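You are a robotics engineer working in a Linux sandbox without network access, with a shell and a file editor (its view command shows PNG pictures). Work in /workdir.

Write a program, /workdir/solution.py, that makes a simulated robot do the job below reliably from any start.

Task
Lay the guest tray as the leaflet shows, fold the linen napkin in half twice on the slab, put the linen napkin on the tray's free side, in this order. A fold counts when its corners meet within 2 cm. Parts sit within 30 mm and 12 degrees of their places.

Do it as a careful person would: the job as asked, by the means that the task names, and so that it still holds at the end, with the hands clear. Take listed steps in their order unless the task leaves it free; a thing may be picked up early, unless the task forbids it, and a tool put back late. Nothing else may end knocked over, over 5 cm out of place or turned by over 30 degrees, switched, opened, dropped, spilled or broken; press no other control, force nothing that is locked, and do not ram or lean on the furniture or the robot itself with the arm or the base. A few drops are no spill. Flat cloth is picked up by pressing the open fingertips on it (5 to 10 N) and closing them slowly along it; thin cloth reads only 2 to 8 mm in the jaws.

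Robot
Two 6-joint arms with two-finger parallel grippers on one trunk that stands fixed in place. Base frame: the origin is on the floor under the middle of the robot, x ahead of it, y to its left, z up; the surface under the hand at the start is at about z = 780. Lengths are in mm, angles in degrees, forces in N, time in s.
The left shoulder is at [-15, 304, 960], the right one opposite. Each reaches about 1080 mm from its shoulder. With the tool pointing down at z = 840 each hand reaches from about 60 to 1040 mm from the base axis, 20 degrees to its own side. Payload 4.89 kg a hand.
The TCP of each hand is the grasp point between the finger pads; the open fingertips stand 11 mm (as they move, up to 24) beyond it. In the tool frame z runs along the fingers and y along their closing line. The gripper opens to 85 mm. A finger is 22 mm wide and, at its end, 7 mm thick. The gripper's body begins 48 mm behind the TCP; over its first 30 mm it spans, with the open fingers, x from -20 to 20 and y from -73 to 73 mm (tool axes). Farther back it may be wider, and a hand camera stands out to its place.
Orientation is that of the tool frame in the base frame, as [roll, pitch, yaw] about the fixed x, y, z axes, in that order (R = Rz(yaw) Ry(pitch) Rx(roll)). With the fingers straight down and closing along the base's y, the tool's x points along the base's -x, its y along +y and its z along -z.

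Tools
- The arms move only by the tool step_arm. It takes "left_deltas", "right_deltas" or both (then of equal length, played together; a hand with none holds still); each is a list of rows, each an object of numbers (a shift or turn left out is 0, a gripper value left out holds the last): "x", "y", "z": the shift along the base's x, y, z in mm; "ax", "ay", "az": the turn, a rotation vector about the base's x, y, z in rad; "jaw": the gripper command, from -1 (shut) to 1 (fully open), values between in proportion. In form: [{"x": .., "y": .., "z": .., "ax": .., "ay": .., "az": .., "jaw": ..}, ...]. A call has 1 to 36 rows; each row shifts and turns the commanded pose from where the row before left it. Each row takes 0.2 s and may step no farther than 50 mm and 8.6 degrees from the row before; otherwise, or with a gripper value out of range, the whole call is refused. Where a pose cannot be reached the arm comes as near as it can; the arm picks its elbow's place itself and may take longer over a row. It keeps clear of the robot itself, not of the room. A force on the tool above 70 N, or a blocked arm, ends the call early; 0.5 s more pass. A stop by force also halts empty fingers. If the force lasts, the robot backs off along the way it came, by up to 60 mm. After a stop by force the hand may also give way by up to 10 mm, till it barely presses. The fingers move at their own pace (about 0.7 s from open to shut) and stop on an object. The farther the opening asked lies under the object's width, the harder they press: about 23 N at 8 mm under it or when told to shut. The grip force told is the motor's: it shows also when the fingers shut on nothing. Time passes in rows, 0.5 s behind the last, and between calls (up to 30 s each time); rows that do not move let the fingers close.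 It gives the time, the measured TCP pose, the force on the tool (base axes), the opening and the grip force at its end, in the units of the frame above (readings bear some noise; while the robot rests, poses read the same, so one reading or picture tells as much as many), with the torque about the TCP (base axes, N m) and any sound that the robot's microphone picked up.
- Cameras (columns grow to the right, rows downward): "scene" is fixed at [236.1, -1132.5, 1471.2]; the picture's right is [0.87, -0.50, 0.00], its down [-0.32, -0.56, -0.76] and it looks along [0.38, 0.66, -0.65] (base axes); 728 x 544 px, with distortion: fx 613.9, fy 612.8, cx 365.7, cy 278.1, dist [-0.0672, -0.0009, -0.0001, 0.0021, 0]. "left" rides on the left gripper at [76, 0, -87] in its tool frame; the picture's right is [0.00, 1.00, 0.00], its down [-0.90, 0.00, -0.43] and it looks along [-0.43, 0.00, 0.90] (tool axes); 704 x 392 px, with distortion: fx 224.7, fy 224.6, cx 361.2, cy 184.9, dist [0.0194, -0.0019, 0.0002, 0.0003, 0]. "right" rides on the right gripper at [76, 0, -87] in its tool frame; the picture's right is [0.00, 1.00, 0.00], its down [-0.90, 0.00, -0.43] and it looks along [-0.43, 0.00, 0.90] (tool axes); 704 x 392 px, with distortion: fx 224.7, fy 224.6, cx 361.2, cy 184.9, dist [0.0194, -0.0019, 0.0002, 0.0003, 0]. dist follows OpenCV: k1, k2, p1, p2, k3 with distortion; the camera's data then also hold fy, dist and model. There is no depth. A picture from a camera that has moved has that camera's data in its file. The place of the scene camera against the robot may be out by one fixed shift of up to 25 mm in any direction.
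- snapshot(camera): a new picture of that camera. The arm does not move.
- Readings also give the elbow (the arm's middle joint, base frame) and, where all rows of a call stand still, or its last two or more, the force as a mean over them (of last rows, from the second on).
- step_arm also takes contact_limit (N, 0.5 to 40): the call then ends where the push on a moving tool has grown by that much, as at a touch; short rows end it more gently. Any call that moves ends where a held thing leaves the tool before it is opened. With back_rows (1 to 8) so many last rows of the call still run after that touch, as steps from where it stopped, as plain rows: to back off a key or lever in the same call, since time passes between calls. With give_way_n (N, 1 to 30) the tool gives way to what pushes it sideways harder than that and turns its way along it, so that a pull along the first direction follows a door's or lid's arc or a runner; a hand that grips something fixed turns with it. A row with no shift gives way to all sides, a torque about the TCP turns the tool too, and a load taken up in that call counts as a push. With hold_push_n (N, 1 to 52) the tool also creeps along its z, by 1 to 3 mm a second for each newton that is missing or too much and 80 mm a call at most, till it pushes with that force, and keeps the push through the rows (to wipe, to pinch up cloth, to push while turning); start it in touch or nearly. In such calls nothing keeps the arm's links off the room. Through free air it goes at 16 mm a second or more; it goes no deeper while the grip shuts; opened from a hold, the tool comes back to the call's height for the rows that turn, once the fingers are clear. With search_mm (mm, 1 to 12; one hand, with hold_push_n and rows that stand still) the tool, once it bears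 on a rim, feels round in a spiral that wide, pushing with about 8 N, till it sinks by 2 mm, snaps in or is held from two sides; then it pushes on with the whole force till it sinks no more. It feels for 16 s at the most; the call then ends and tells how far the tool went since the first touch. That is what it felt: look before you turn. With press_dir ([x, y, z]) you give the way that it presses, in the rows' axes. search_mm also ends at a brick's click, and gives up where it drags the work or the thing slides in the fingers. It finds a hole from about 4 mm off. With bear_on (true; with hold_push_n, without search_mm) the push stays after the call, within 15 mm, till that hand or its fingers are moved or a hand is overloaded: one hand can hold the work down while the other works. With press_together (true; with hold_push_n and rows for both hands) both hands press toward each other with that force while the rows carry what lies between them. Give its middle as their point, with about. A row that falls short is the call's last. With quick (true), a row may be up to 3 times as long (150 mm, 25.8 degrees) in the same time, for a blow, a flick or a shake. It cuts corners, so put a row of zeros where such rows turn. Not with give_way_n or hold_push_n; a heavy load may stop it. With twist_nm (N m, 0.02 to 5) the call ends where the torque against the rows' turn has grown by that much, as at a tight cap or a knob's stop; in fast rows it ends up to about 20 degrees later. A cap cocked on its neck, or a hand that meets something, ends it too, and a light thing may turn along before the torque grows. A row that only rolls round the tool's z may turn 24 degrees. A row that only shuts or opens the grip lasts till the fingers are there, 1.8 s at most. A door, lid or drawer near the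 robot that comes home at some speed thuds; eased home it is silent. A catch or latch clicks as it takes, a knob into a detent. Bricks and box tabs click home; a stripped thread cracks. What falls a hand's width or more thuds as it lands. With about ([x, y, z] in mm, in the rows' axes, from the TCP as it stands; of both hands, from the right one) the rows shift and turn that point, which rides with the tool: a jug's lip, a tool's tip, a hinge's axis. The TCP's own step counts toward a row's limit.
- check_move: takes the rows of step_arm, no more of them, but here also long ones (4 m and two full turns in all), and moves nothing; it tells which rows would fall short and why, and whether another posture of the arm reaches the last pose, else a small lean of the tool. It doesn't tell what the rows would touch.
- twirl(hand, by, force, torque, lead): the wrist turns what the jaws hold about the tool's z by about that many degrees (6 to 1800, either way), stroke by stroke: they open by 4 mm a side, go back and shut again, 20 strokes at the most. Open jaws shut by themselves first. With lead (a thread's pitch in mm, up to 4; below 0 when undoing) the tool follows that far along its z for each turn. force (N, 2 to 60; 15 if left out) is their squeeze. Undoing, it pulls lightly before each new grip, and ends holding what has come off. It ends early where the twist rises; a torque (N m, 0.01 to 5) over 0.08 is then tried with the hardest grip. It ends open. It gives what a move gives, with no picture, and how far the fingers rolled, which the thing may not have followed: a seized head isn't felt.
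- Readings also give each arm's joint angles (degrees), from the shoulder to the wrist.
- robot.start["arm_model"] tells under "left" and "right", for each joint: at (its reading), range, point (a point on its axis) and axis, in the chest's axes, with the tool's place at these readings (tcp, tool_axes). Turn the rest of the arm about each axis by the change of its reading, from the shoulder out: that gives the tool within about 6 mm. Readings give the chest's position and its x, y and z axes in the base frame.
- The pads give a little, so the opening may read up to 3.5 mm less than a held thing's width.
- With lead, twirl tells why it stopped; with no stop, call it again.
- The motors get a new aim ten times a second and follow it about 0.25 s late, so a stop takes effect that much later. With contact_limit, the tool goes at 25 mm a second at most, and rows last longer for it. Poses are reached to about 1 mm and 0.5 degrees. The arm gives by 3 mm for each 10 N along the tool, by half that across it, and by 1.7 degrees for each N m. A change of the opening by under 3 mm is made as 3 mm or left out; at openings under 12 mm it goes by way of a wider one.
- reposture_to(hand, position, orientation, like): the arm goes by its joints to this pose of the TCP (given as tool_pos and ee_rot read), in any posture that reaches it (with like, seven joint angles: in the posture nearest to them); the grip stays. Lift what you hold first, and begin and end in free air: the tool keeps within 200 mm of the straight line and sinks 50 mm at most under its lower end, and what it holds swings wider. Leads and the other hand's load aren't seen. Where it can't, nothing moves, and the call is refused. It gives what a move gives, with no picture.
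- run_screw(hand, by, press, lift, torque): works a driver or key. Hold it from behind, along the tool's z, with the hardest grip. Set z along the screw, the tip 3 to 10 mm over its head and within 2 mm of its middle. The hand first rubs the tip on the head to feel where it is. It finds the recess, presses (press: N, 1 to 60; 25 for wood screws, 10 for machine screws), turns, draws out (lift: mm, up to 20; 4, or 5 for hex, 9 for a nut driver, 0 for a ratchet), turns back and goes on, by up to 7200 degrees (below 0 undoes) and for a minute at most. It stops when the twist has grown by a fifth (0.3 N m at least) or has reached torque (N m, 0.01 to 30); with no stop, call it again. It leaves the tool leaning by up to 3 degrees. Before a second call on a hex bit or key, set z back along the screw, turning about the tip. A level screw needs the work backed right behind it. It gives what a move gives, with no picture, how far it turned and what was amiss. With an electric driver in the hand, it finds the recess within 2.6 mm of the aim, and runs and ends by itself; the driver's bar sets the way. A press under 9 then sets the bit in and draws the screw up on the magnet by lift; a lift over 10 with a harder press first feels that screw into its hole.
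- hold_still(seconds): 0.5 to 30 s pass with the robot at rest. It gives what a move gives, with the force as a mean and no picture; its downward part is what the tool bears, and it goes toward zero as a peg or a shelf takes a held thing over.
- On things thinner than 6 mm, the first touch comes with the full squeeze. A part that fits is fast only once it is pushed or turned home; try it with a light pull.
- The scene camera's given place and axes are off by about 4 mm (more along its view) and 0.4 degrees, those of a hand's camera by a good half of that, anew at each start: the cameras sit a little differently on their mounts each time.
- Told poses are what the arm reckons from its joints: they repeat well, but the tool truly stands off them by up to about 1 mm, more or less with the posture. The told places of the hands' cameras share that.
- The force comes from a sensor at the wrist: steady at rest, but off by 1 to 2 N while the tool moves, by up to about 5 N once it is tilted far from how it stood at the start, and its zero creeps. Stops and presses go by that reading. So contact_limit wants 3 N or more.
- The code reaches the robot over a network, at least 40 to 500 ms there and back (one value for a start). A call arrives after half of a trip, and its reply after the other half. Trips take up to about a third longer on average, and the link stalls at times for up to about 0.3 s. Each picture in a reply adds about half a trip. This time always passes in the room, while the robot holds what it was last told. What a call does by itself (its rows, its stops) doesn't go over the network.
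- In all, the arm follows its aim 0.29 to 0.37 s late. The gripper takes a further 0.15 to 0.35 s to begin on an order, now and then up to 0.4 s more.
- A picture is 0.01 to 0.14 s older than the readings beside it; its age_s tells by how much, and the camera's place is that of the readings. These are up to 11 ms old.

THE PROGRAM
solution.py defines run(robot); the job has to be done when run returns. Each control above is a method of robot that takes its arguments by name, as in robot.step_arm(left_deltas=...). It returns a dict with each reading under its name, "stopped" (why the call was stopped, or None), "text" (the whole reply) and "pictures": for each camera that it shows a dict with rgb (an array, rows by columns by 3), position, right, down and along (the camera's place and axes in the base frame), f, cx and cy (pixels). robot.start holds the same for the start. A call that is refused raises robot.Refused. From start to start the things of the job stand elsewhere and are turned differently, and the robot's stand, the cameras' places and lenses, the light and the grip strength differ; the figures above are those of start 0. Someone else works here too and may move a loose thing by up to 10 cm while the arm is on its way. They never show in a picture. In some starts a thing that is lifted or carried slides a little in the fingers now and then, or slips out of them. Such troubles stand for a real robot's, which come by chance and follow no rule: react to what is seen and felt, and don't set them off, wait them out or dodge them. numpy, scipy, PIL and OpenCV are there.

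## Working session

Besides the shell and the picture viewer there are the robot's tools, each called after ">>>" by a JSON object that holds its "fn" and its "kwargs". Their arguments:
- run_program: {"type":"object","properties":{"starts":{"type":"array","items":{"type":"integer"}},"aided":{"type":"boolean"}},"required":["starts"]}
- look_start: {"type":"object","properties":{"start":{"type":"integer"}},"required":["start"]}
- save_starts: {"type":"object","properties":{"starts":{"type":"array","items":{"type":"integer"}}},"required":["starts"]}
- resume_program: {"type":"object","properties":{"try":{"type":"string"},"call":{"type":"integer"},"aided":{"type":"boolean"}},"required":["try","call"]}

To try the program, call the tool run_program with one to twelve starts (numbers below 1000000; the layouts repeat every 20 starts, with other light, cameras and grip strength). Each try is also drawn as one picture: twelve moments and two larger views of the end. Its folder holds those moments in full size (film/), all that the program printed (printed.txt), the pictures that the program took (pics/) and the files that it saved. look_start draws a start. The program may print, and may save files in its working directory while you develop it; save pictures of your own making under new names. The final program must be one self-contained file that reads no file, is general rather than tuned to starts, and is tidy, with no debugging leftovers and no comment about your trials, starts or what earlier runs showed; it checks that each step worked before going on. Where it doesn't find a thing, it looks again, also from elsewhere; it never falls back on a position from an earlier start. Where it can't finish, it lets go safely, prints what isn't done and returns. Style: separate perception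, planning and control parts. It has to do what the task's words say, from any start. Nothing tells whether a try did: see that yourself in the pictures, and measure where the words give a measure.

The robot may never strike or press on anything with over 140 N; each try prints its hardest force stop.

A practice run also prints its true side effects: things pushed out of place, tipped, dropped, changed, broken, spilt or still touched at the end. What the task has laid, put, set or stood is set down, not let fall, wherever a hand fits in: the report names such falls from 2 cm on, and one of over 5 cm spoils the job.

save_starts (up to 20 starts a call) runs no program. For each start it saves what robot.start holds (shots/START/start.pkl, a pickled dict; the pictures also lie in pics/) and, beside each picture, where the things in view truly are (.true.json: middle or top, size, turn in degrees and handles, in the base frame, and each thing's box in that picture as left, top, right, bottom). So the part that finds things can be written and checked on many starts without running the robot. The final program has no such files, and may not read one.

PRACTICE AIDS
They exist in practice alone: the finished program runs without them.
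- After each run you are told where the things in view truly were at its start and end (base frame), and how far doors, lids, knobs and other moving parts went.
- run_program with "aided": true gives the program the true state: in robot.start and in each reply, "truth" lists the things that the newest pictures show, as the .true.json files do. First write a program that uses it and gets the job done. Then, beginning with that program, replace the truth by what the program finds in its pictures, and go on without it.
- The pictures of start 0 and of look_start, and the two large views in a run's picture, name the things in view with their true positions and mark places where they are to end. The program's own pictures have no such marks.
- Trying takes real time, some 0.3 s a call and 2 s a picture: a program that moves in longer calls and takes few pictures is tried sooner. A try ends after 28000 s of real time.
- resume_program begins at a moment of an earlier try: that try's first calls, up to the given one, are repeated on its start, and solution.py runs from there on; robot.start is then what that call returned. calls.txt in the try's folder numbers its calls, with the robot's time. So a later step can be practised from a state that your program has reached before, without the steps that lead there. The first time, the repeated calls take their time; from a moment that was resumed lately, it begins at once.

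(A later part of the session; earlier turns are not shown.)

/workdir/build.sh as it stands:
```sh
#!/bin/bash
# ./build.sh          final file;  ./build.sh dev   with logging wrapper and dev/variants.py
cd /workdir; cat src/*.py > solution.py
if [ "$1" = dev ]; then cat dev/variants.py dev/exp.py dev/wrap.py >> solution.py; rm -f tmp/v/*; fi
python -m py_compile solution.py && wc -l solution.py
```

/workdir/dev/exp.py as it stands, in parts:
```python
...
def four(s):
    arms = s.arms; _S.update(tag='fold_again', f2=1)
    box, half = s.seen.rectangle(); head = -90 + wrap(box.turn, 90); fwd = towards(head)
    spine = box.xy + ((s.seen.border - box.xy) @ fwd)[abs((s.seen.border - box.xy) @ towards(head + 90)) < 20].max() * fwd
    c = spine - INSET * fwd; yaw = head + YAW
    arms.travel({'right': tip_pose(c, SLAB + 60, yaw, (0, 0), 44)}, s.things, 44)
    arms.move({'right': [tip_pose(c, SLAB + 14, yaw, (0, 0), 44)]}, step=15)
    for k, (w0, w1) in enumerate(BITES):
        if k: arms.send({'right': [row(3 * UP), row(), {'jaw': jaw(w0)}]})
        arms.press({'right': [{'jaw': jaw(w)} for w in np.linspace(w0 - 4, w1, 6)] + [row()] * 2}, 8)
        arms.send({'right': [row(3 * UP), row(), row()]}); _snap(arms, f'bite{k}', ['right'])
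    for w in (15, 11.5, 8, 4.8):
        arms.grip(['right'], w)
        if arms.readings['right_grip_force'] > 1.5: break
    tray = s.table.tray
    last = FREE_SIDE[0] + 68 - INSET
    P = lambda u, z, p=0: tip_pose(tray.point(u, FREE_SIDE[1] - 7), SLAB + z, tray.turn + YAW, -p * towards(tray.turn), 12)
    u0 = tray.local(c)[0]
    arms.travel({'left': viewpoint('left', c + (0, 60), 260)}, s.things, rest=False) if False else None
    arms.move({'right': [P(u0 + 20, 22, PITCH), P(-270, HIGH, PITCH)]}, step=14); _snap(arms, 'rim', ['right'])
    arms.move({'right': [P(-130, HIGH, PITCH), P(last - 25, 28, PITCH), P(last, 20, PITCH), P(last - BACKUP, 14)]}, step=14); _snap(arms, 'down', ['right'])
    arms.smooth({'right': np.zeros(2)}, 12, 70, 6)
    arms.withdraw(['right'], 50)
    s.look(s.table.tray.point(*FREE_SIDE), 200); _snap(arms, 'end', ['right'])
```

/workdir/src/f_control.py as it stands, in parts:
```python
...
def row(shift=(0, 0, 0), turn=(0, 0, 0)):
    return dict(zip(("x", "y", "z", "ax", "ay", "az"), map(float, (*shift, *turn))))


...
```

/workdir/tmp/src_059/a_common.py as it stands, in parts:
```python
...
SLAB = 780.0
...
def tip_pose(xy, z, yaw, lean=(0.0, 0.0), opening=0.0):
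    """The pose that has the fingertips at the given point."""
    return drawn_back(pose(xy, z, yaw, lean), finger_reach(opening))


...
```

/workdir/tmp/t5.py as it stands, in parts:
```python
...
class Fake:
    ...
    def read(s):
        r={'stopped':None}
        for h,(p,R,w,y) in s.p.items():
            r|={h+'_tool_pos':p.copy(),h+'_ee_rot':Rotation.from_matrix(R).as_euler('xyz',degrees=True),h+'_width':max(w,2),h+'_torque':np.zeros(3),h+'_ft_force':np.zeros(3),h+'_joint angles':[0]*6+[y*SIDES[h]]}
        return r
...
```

>>> {"fn": "resume_program", "kwargs": {"try": "062_start62", "call": 121, "aided": true}}

```text
start 62: the program ran to its end; ended at 333 s after 29 calls; force stops 0; side effects: none; picture: runs/066_start62/film.png
truly, at the start (base frame, mm): guest tray middle [437.0, -347.0, 792.0], turned -90.0 degrees; teacup middle [696.0, -632.0, 811.0], turned -34.0 degrees; teacup middle [569.0, -28.0, 811.0], turned -29.0 degrees; creamer middle [690.0, -482.0, 813.0], turned -109.0 degrees; tea saucer middle [395.0, 29.0, 791.0], turned -94.0 degrees; wrapped tea cake middle [663.0, -391.0, 791.0], turned -94.0 degrees; wrapped rice cake middle [654.0, -300.0, 791.0], turned -98.0 degrees; linen napkin middle [330.0, -763.0, 796.0], its own corners [[367.0, -757.0, 781.0], [330.0, -845.0, 781.0], [382.0, -753.0, 801.0], [352.0, -623.0, 781.0]], 27% lying open; slab top [770.0, -250.0, 780.0], turned -90.0 degrees; tray's free side top [390.0, -262.0, 782.0], turned -90.0 degrees; tower post middle [530.0, -990.0, 894.0], turned -90.0 degrees
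truly, at the end (base frame, mm): guest tray middle [437.0, -347.0, 792.0], turned -90.0 degrees; teacup middle [696.0, -632.0, 811.0], turned -34.0 degrees; teacup middle [519.0, -239.0, 814.0], turned 91.0 degrees; creamer middle [690.0, -482.0, 813.0], turned -109.0 degrees; tea saucer middle [381.0, -431.0, 794.0], turned -93.0 degrees; wrapped tea cake middle [663.0, -391.0, 791.0], turned -94.0 degrees; wrapped rice cake middle [654.0, -300.0, 791.0], turned -98.0 degrees; linen napkin middle [385.0, 17.0, 785.0], its own corners [[456.0, 75.0, 783.0], [457.0, 72.0, 781.0], [454.0, 69.0, 784.0], [454.0, 76.0, 784.0]], 24% lying open; slab top [770.0, -250.0, 780.0], turned -90.0 degrees; tray's free side top [390.0, -262.0, 782.0], turned -90.0 degrees
```

```bash
cd /workdir; cat runs/065_start62/log.txt runs/066_start62/log.txt | cut -c1-260; ls runs/065_start62 runs/066_start62; cat dev/shots.py
```

```text
[0] variant 0 {'INSET': '52', 'YAW': '90', 'BITES': '44_18)_(46_18', 'PITCH': '25', 'HIGH': '48', 'BACKUP': '10'} 065_start62
[286]   seen 1 area 0.25 True rect [388.   32.3] 89.3 [137.5 135.1] gaps [0.8 2.3 0.8 2.9] [[458, 99, 783], [460, 94, 781], [457, 96, 785], [456, 101, 783]]
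[291]       push 5 [(44.1, 2.7)]
[295]       push 8 [(18.1, 7.5)]
[296]       > bite0 [(44.3, 0.0), (17.6, 0.7)] [[454, 95, 783], [458, 92, 781], [456, 82, 787], [452, 95, 784]] W 14.0 top [(25.0, [3.0, 1.0, 1.0, 2.0])]
[300]       push 5 [(46.8, 8.5)]
[304]       push 8 [(18.1, 7.7)]
[305]       > bite1 [(44.3, 0.1), (17.6, 0.9)] [[454, 90, 784], [457, 92, 781], [456, 73, 787], [452, 90, 785]] W 20.0 top [(23.0, [14.0, 1.0, 1.0, 12.0])]
[305]       > pre15 [(44.3, 0.1), (17.6, 0.9)] [[454, 90, 784], [457, 92, 781], [456, 73, 787], [452, 90, 785]] W 20.0 top [(23.0, [14.0, 1.0, 1.0, 12.0])]
[307]       > grip15 [(44.3, 0.1), (14.7, 1.4)] [[454, 90, 784], [457, 92, 781], [456, 73, 787], [452, 90, 785]] W 20.0 top [(24.0, [14.0, 1.0, 1.0, 13.0])]
[307]       > pre12 [(44.3, 0.1), (14.7, 1.4)] [[454, 90, 784], [457, 92, 781], [456, 73, 787], [452, 90, 785]] W 20.0 top [(24.0, [14.0, 1.0, 1.0, 13.0])]
[308]       > grip12 [(44.3, 0.0), (11.5, 2.8)] [[454, 89, 785], [457, 92, 781], [457, 71, 787], [452, 89, 785]] W 22.0 top [(24.0, [13.0, 1.0, 1.0, 13.0])]
[310] STOPPED stopped in row 5 (right hand): the held thing left the tool; the commanded pose is now the measured one
[310]     off 69.4 False {'right': [0.2, 65.0, -24.3, 0.6, -0.2, 0.1]}
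[310]       > rim [(44.3, 0.1), (10.7, 0.1)] [[453, 88, 785], [456, 90, 781], [456, 71, 787], [451, 87, 785]] W 20.0 top [(19.0, [3.0, 1.0, 1.0, 7.0])]
[316]       > down [(44.3, 0.2), (10.7, 0.1)] [[453, 88, 785], [456, 90, 781], [456, 71, 787], [451, 87, 785]] W 20.0 top [(19.0, [3.0, 1.0, 1.0, 7.0])]
[318]       push 5 [(10.7, 0.7)]
[321]       push 12 [(70.3, 5.9)]
[324] search napkin
[331]   seen 4 area 0.23 True rect [388.1  20.1] 180.3 [136.4 129.9] gaps [3.6 4.4 2.3 4. ] [[453, 88, 785], [456, 90, 781], [456, 71, 787], [451, 87, 785]]
[331]       > end [(84.8, 0.0), (85.3, 0.1)] [[453, 88, 785], [456, 90, 781], [456, 71, 787], [451, 87, 785]] W 20.0 top [(19.0, [3.0, 1.0, 1.0, 7.0])]
[331] END cpu 1
[0] variant 1 {'INSET': '32', 'YAW': '0', 'BITES': '44_18)_(46_18', 'PITCH': '15', 'HIGH': '45', 'BACKUP': '0'} 066_start62
[286]   seen 1 area 0.25 True rect [388.   32.3] 89.3 [137.5 135.1] gaps [0.8 2.3 0.8 2.9] [[458, 99, 783], [460, 94, 781], [457, 96, 785], [456, 101, 783]]
[293]       push 5 [(44.1, 3.9)]
[296]       push 8 [(18.9, 7.9)]
[298]       > bite0 [(44.3, 0.1), (18.1, 1.3)] [[458, 96, 783], [460, 92, 781], [456, 91, 784], [456, 97, 783]] W 7.0 top [(19.0, [4.0, 3.0, 9.0, 16.0])]
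[302]       push 5 [(46.4, 8.6)]
[304]       push 8 [(18.1, 7.4)]
[306]       > bite1 [(44.3, 0.1), (17.6, 0.6)] [[457, 91, 783], [459, 86, 781], [455, 85, 784], [455, 91, 783]] W 7.0 top [(24.0, [3.0, 8.0, 13.0, 13.0])]
[306]       > pre15 [(44.3, 0.1), (17.6, 0.6)] [[457, 91, 783], [459, 86, 781], [455, 85, 784], [455, 91, 783]] W 7.0 top [(24.0, [3.0, 8.0, 13.0, 13.0])]
[307]       > grip15 [(44.3, 0.0), (15.1, 2.8)] [[457, 90, 783], [459, 86, 781], [455, 84, 784], [456, 91, 783]] W 7.0 top [(24.0, [3.0, 8.0, 13.0, 14.0])]
[309] STOPPED stopped in row 6 (right hand): the held thing left the tool; the commanded pose is now the measured one
[309]     off 34.1 False {'right': [-0.8, 30.5, -15.1, 0.1, -0.0, 0.1]}
[309]       > rim [(44.3, 0.0), (14.7, 0.1)] [[456, 75, 783], [457, 72, 781], [454, 69, 784], [454, 76, 784]] W 7.0 top [(27.0, [3.0, 8.0, 6.0, 9.0])]
[314]       > down [(44.3, 0.1), (14.7, 0.0)] [[456, 75, 783], [457, 72, 781], [454, 69, 784], [454, 76, 784]] W 7.0 top [(27.0, [3.0, 8.0, 6.0, 9.0])]
[316]       push 5 [(14.7, 0.3)]
[320]       push 12 [(69.9, 4.2)]
[326] search napkin
[332]   seen 4 area 0.22 True rect [383.8  13.8] 86.5 [137.  121.7] gaps [3.2 6.7 5.7 3.3] [[456, 75, 783], [457, 72, 781], [454, 69, 784], [454, 76, 784]]
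[332]       > end [(85.3, 0.1), (84.8, 0.0)] [[456, 75, 783], [457, 72, 781], [454, 69, 784], [454, 76, 784]] W 7.0 top [(27.0, [3.0, 8.0, 6.0, 9.0])]
[332] END cpu 1
runs/065_start62:
calls.txt
events.pkl
film
film.png
log.txt
p001_right_.pkl
p002_right_fold_again.pkl
p003_right_search.pkl
p004_left_fold_again.pkl
pics
printed.txt
s01_right_bite0.jpg
s02_right_bite1.jpg
s03_right_pre15.jpg
s05_right_pre12.jpg
s06_right_grip12.jpg
s07_right_rim.jpg
s08_right_down.jpg
s09_right_end.jpg
solution.py

runs/066_start62:
calls.txt
events.pkl
film
film.png
log.txt
p001_right_.pkl
p002_right_fold_again.pkl
p003_right_search.pkl
p004_left_fold_again.pkl
pics
printed.txt
s01_right_bite0.jpg
s02_right_bite1.jpg
s03_right_pre15.jpg
s05_right_rim.jpg
s06_right_down.jpg
s07_right_end.jpg
solution.py
# python dev/shots.py run cols scale first last [hand]
import sys,glob,cv2,numpy as np
fs=[f for f in sorted(glob.glob(f'/workdir/runs/{sys.argv[1]}/s[0-9]*.jpg')) if int(sys.argv[4])<=int(f.split('/')[-1][1:3])<=int(sys.argv[5]) and (len(sys.argv)<7 or sys.argv[6] in f)]
sc=float(sys.argv[3]); ims=[]
for f in fs:
    im=cv2.resize(cv2.imread(f)[60:392,150:570],None,fx=sc,fy=sc,interpolation=cv2.INTER_CUBIC); cv2.putText(im,f.split('/')[-1][:-4],(3,14),0,0.5,(0,255,255)); ims.append(im)
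c=int(sys.argv[2])
while len(ims)%c: ims.append(ims[0]*0)
cv2.imwrite('/workdir/tmp/a.png',np.vstack([np.hstack(ims[i:i+c]) for i in range(0,len(ims),c)]))
```

```bash
cd /workdir; python dev/shots.py 065_start62 3 1.0 1 7; cp tmp/a.png tmp/a1.png; python dev/shots.py 066_start62 3 1.0 1 5; python -c "
import cv2,numpy as np
a=cv2.imread('tmp/a1.png');b=cv2.imread('tmp/a.png');cv2.imwrite('tmp/a.png',np.vstack([a,b]))"
```

```text
(no output)
```

View /workdir/tmp/a.png

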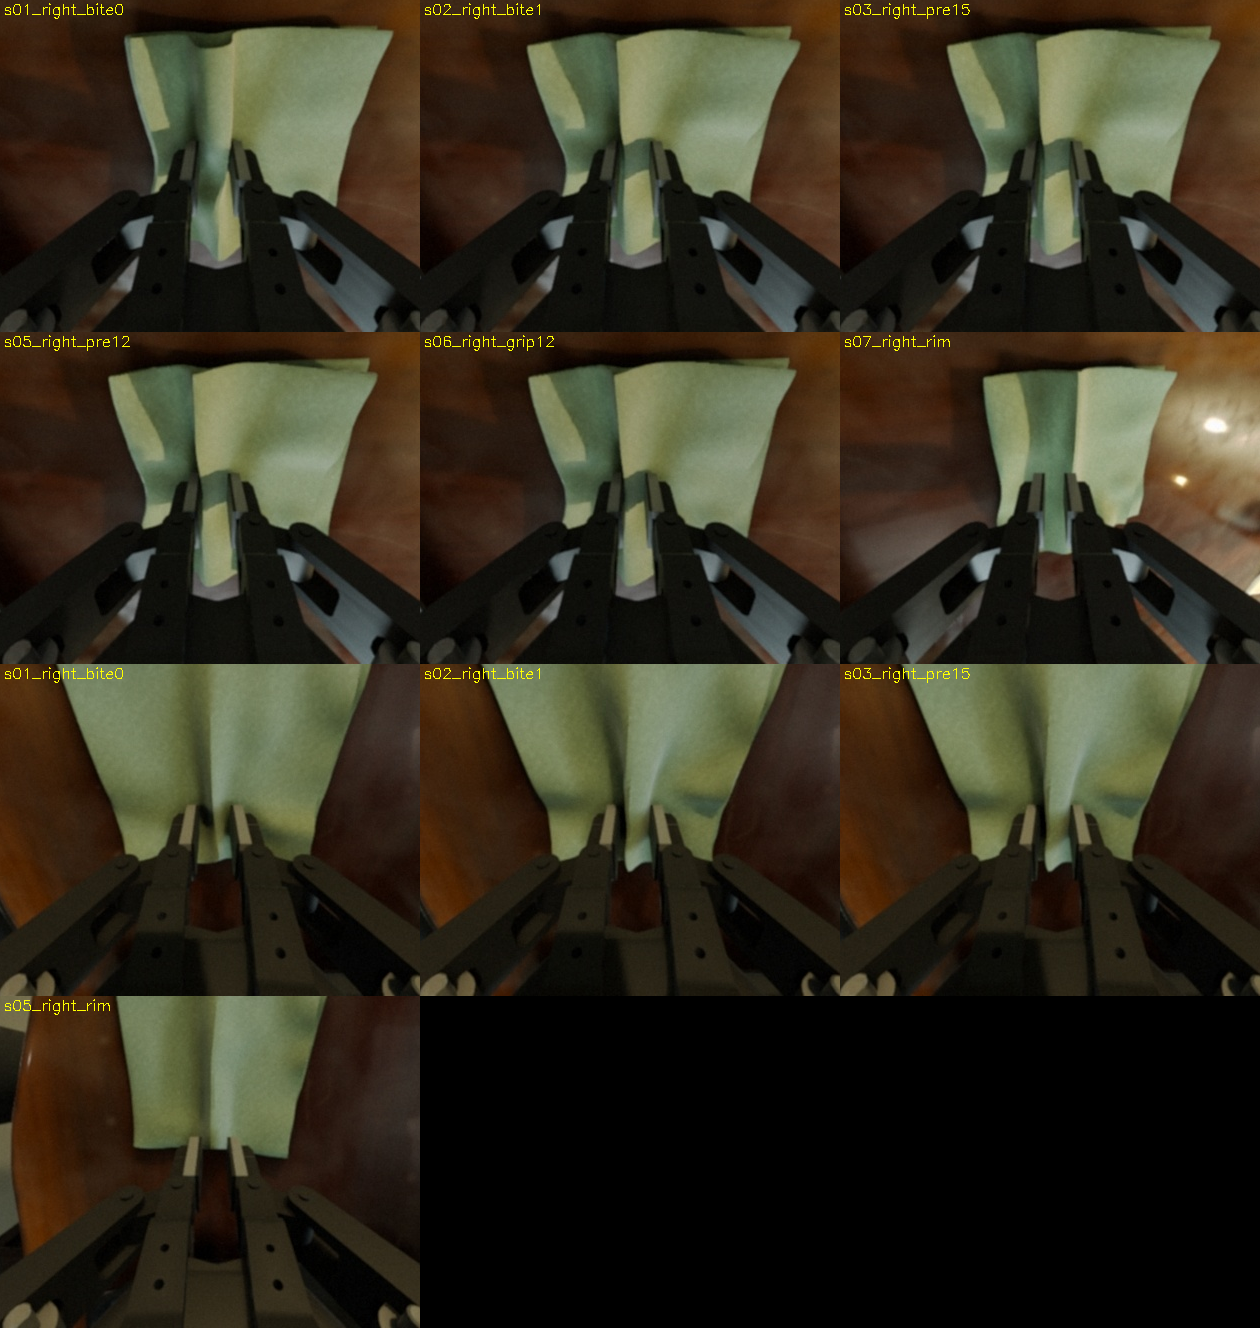

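```bash
cd /workdir; python - <<'E'
s=open('dev/exp.py').read()
s=s.replace("tip_pose(c, SLAB + 60, yaw, (0, 0), 44)}, s.things, 44)","tip_pose(c, SLAB + 60, yaw, (0, 0), BITES[0][0])}, s.things, BITES[0][0])")
s=s.replace("tip_pose(c, SLAB + 14, yaw, (0, 0), 44)","tip_pose(c, SLAB + 14, yaw, (0, 0), BITES[0][0])")
s=s.replace("np.linspace(w0 - 4, w1, 6)] + [row()] * 2}, 8)","np.linspace(w0 - 4, w1, int((w0 - w1) / 4))] + [row()] * 2}, 8)")
s=s.replace("for w in (15, 11.5, 8, 4.8):","for w in (12, 8.5, 5):").replace("arms.readings['right_grip_force'] > 1.5","arms.readings['right_grip_force'] > FORCE")
open('dev/exp.py','w').write(s)
E
sed -i '1d' dev/variants.py; sed -i '1i VARIANTS = [dict(INSET=26, YAW=0, BITES=((68, 16),), PITCH=15, HIGH=42, BACKUP=0, FORCE=6), dict(INSET=26, YAW=0, BITES=((84, 16),), PITCH=15, HIGH=42, BACKUP=0, FORCE=6)]' dev/variants.py; ./build.sh dev
```

```text
1636 solution.py
```

>>> {"fn": "resume_program", "kwargs": {"try": "062_start62", "call": 121, "aided": true}}

```text
start 62: the program ran to its end; ended at 329 s after 28 calls; force stops 0; side effects: none; picture: runs/067_start62/film.png
truly, at the start (base frame, mm): guest tray middle [437.0, -347.0, 792.0], turned -90.0 degrees; teacup middle [696.0, -632.0, 811.0], turned -34.0 degrees; teacup middle [569.0, -28.0, 811.0], turned -29.0 degrees; creamer middle [690.0, -482.0, 813.0], turned -109.0 degrees; tea saucer middle [395.0, 29.0, 791.0], turned -94.0 degrees; wrapped tea cake middle [663.0, -391.0, 791.0], turned -94.0 degrees; wrapped rice cake middle [654.0, -300.0, 791.0], turned -98.0 degrees; linen napkin middle [330.0, -763.0, 796.0], its own corners [[367.0, -757.0, 781.0], [330.0, -845.0, 781.0], [382.0, -753.0, 801.0], [352.0, -623.0, 781.0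]], 27% lying open; slab top [770.0, -250.0, 780.0], turned -90.0 degrees; tray's free side top [390.0, -262.0, 782.0], turned -90.0 degrees; tower post middle [530.0, -990.0, 894.0], turned -90.0 degrees
truly, at the end (base frame, mm): guest tray middle [437.0, -347.0, 792.0], turned -90.0 degrees; teacup middle [696.0, -632.0, 811.0], turned -34.0 degrees; teacup middle [519.0, -239.0, 814.0], turned 91.0 degrees; creamer middle [690.0, -482.0, 813.0], turned -109.0 degrees; tea saucer middle [381.0, -431.0, 794.0], turned -93.0 degrees; wrapped tea cake middle [663.0, -391.0, 791.0], turned -94.0 degrees; wrapped rice cake middle [654.0, -300.0, 791.0], turned -98.0 degrees; linen napkin middle [379.0, -263.0, 788.0], its own corners [[442.0, -198.0, 786.0], [439.0, -199.0, 784.0], [443.0, -205.0, 788.0], [441.0, -198.0, 787.0]], 24% lying open; slab top [770.0, -250.0, 780.0], turned -90.0 degrees; tray's free side top [390.0, -262.0, 782.0], turned -90.0 degrees; large cup middle [589.0, 458.0, 814.0], turned 58.0 degrees
```

>>> {"fn": "resume_program", "kwargs": {"try": "062_start62", "call": 121, "aided": true}}

```text
start 62: the program ran to its end; ended at 328 s after 25 calls; force stops 0; side effects: none; picture: runs/068_start62/film.png
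truly, at the start (base frame, mm): guest tray middle [437.0, -347.0, 792.0], turned -90.0 degrees; teacup middle [696.0, -632.0, 811.0], turned -34.0 degrees; teacup middle [569.0, -28.0, 811.0], turned -29.0 degrees; creamer middle [690.0, -482.0, 813.0], turned -109.0 degrees; tea saucer middle [395.0, 29.0, 791.0], turned -94.0 degrees; wrapped tea cake middle [663.0, -391.0, 791.0], turned -94.0 degrees; wrapped rice cake middle [654.0, -300.0, 791.0], turned -98.0 degrees; linen napkin middle [330.0, -763.0, 796.0], its own corners [[367.0, -757.0, 781.0], [330.0, -845.0, 781.0], [382.0, -753.0, 801.0], [352.0, -623.0, 781.0]], 27% lying open; slab top [770.0, -250.0, 780.0], turned -90.0 degrees; tray's free side top [390.0, -262.0, 782.0], turned -90.0 degrees; tower post middle [530.0, -990.0, 894.0], turned -90.0 degrees
truly, at the end (base frame, mm): guest tray middle [437.0, -347.0, 792.0], turned -90.0 degrees; teacup middle [696.0, -632.0, 811.0], turned -34.0 degrees; teacup middle [519.0, -239.0, 814.0], turned 91.0 degrees; creamer middle [690.0, -482.0, 813.0], turned -109.0 degrees; tea saucer middle [381.0, -431.0, 794.0], turned -93.0 degrees; wrapped tea cake middle [663.0, -391.0, 791.0], turned -94.0 degrees; wrapped rice cake middle [654.0, -300.0, 791.0], turned -98.0 degrees; linen napkin middle [379.0, -260.0, 793.0], its own corners [[432.0, -196.0, 785.0], [420.0, -190.0, 784.0], [435.0, -208.0, 786.0], [433.0, -193.0, 786.0]], 21% lying open; slab top [770.0, -250.0, 780.0], turned -90.0 degrees; tray's free side top [390.0, -262.0, 782.0], turned -90.0 degrees; large cup middle [589.0, 458.0, 814.0], turned 58.0 degrees
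```

```bash
cd /workdir; cat runs/067_start62/log.txt runs/068_start62/log.txt | cut -c1-260; python dev/shots.py 067_start62 3 1.0 1 9; cp tmp/a.png tmp/a1.png; python dev/shots.py 068_start62 3 1.0 1 9; python -c "
import cv2,numpy as np
a=cv2.imread('tmp/a1.png');b=cv2.imread('tmp/a.png');cv2.imwrite('tmp/a.png',np.vstack([a,b]))"
```

```text
[0] variant 0 {'INSET': '26', 'YAW': '0', 'BITES': '68_16)_', 'PITCH': '15', 'HIGH': '42', 'BACKUP': '0', 'FORCE': '6'} 067_start62
[286]   seen 1 area 0.25 True rect [388.   32.3] 89.3 [137.5 135.1] gaps [0.8 2.3 0.8 2.9] [[458, 99, 783], [460, 94, 781], [457, 96, 785], [456, 101, 783]]
[293]       push 5 [(68.5, 3.8)]
[299]       push 15 [(16.4, 7.3)]
[301]       > bite0 [(68.0, 0.0), (16.0, 2.1)] [[461, 91, 783], [462, 85, 781], [460, 83, 785], [460, 92, 783]] W 9.0 top [(27.0, [2.0, 3.0, 11.0, 13.0])]
[301]       > pre12 [(68.0, 0.0), (16.0, 2.1)] [[461, 91, 783], [462, 85, 781], [460, 83, 785], [460, 92, 783]] W 9.0 top [(27.0, [2.0, 3.0, 11.0, 13.0])]
[302]       > grip12 [(68.0, 0.1), (12.4, 2.1)] [[461, 89, 783], [462, 83, 781], [461, 82, 785], [460, 90, 783]] W 8.0 top [(27.0, [2.0, 3.0, 1.0, 13.0])]
[302]       > pre8 [(68.0, 0.1), (12.4, 2.1)] [[461, 89, 783], [462, 83, 781], [461, 82, 785], [460, 90, 783]] W 8.0 top [(27.0, [2.0, 3.0, 1.0, 13.0])]
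[305]       > grip8 [(68.0, 0.0), (7.1, 5.1)] [[459, 86, 782], [460, 81, 781], [458, 79, 783], [457, 87, 782]] W 8.0 top [(28.0, [1.0, 2.0, 11.0, 12.0])]
[305]       > pre5 [(68.0, 0.0), (7.1, 5.1)] [[459, 86, 782], [460, 81, 781], [458, 79, 783], [457, 87, 782]] W 8.0 top [(28.0, [1.0, 2.0, 11.0, 12.0])]
[307]       > grip5 [(68.0, 0.1), (6.7, 7.2)] [[458, 86, 782], [460, 81, 781], [457, 79, 783], [457, 87, 782]] W 8.0 top [(28.0, [1.0, 2.0, 11.0, 12.0])]
[310]       > rim [(68.0, 0.1), (6.7, 6.5)] [[444, 20, 782], [445, 15, 781], [441, 11, 783], [443, 21, 783]] W 10.0 top [(65.0, [21.0, 2.0, 1.0, 17.0])]
[314]       > down [(68.0, 0.2), (6.7, 6.8)] [[441, -196, 785], [438, -197, 784], [442, -205, 787], [440, -197, 786]] W 9.0 top [(37.0, [11.0, 5.0, 4.0, 13.0])]
[316]       push 5 [(6.7, 2.1)]
[320]       push 12 [(70.3, 6.2)]
[328]   seen 3 area 0.24 True rect [ 375.1 -265.1] 90.5 [138.2 129.7] gaps [3.8 5.7 3.2 2.7] [[442, -198, 786], [439, -199, 784], [443, -205, 788], [441, -198, 787]]
[328]       > end [(84.8, 0.1), (85.3, 0.0)] [[442, -198, 786], [439, -199, 784], [443, -205, 788], [441, -198, 787]] W 8.0 top [(22.0, [6.0, 5.0, 9.0, 5.0])]
[328] END cpu 1
[0] variant 1 {'INSET': '26', 'YAW': '0', 'BITES': '84_16)_', 'PITCH': '15', 'HIGH': '42', 'BACKUP': '0', 'FORCE': '6'} 068_start62
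[286]   seen 1 area 0.25 True rect [388.   32.1] 89.2 [137.9 135.1] gaps [0.7 2.6 1.3 2.9] [[458, 99, 783], [460, 94, 781], [457, 96, 785], [456, 101, 783]]
[294]       push 5 [(84.8, 5.3)]
[302]       push 19 [(16.0, 7.9)]
[303]       > bite0 [(84.8, 0.1), (15.5, 1.3)] [[456, 90, 782], [457, 84, 781], [456, 80, 784], [455, 91, 783]] W 11.0 top [(38.0, [3.0, 3.0, 7.0, 8.0])]
[303]       > pre12 [(84.8, 0.1), (15.5, 1.3)] [[456, 90, 782], [457, 84, 781], [456, 80, 784], [455, 91, 783]] W 11.0 top [(38.0, [3.0, 3.0, 7.0, 8.0])]
[305]       > grip12 [(84.8, 0.0), (12.4, 4.6)] [[455, 89, 782], [456, 83, 781], [455, 79, 784], [454, 90, 783]] W 11.0 top [(39.0, [3.0, 3.0, 8.0, 8.0])]
[305]       > pre8 [(84.8, 0.0), (12.4, 4.6)] [[455, 89, 782], [456, 83, 781], [455, 79, 784], [454, 90, 783]] W 11.0 top [(39.0, [3.0, 3.0, 8.0, 8.0])]
[306]       > grip8 [(84.8, 0.0), (10.5, 6.8)] [[452, 88, 782], [454, 82, 781], [452, 78, 783], [452, 89, 782]] W 11.0 top [(41.0, [3.0, 2.0, 7.0, 17.0])]
[309]       > rim [(84.8, 0.1), (6.1, 11.7)] [[418, 16, 781], [419, 13, 780], [419, -5, 787], [419, 14, 781]] W 22.0 top [(79.0, [28.0, 11.0, 20.0, 24.0])]
[313]       > down [(84.8, 0.1), (6.1, 11.3)] [[429, -200, 785], [418, -193, 784], [432, -213, 785], [429, -198, 786]] W 24.0 top [(51.0, [9.0, 6.0, 5.0, 12.0])]
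[315]       push 5 [(6.1, 3.4)]
[319]       push 12 [(69.9, 0.9)]
[328]   seen 3 area 0.17 True rect [ 381.5 -254.7] 110.3 [108.2  94.2] gaps [-10.3  -4.7  15.5   4.9] [[432, -196, 785], [420, -190, 784], [435, -208, 786], [433, -193, 786]]
[328]       > end [(84.8, 0.0), (84.8, 0.0)] [[432, -196, 785], [420, -190, 784], [435, -208, 786], [433, -193, 786]] W 24.0 top [(42.0, [11.0, 6.0, 6.0, 8.0])]
[328] END cpu 1
```

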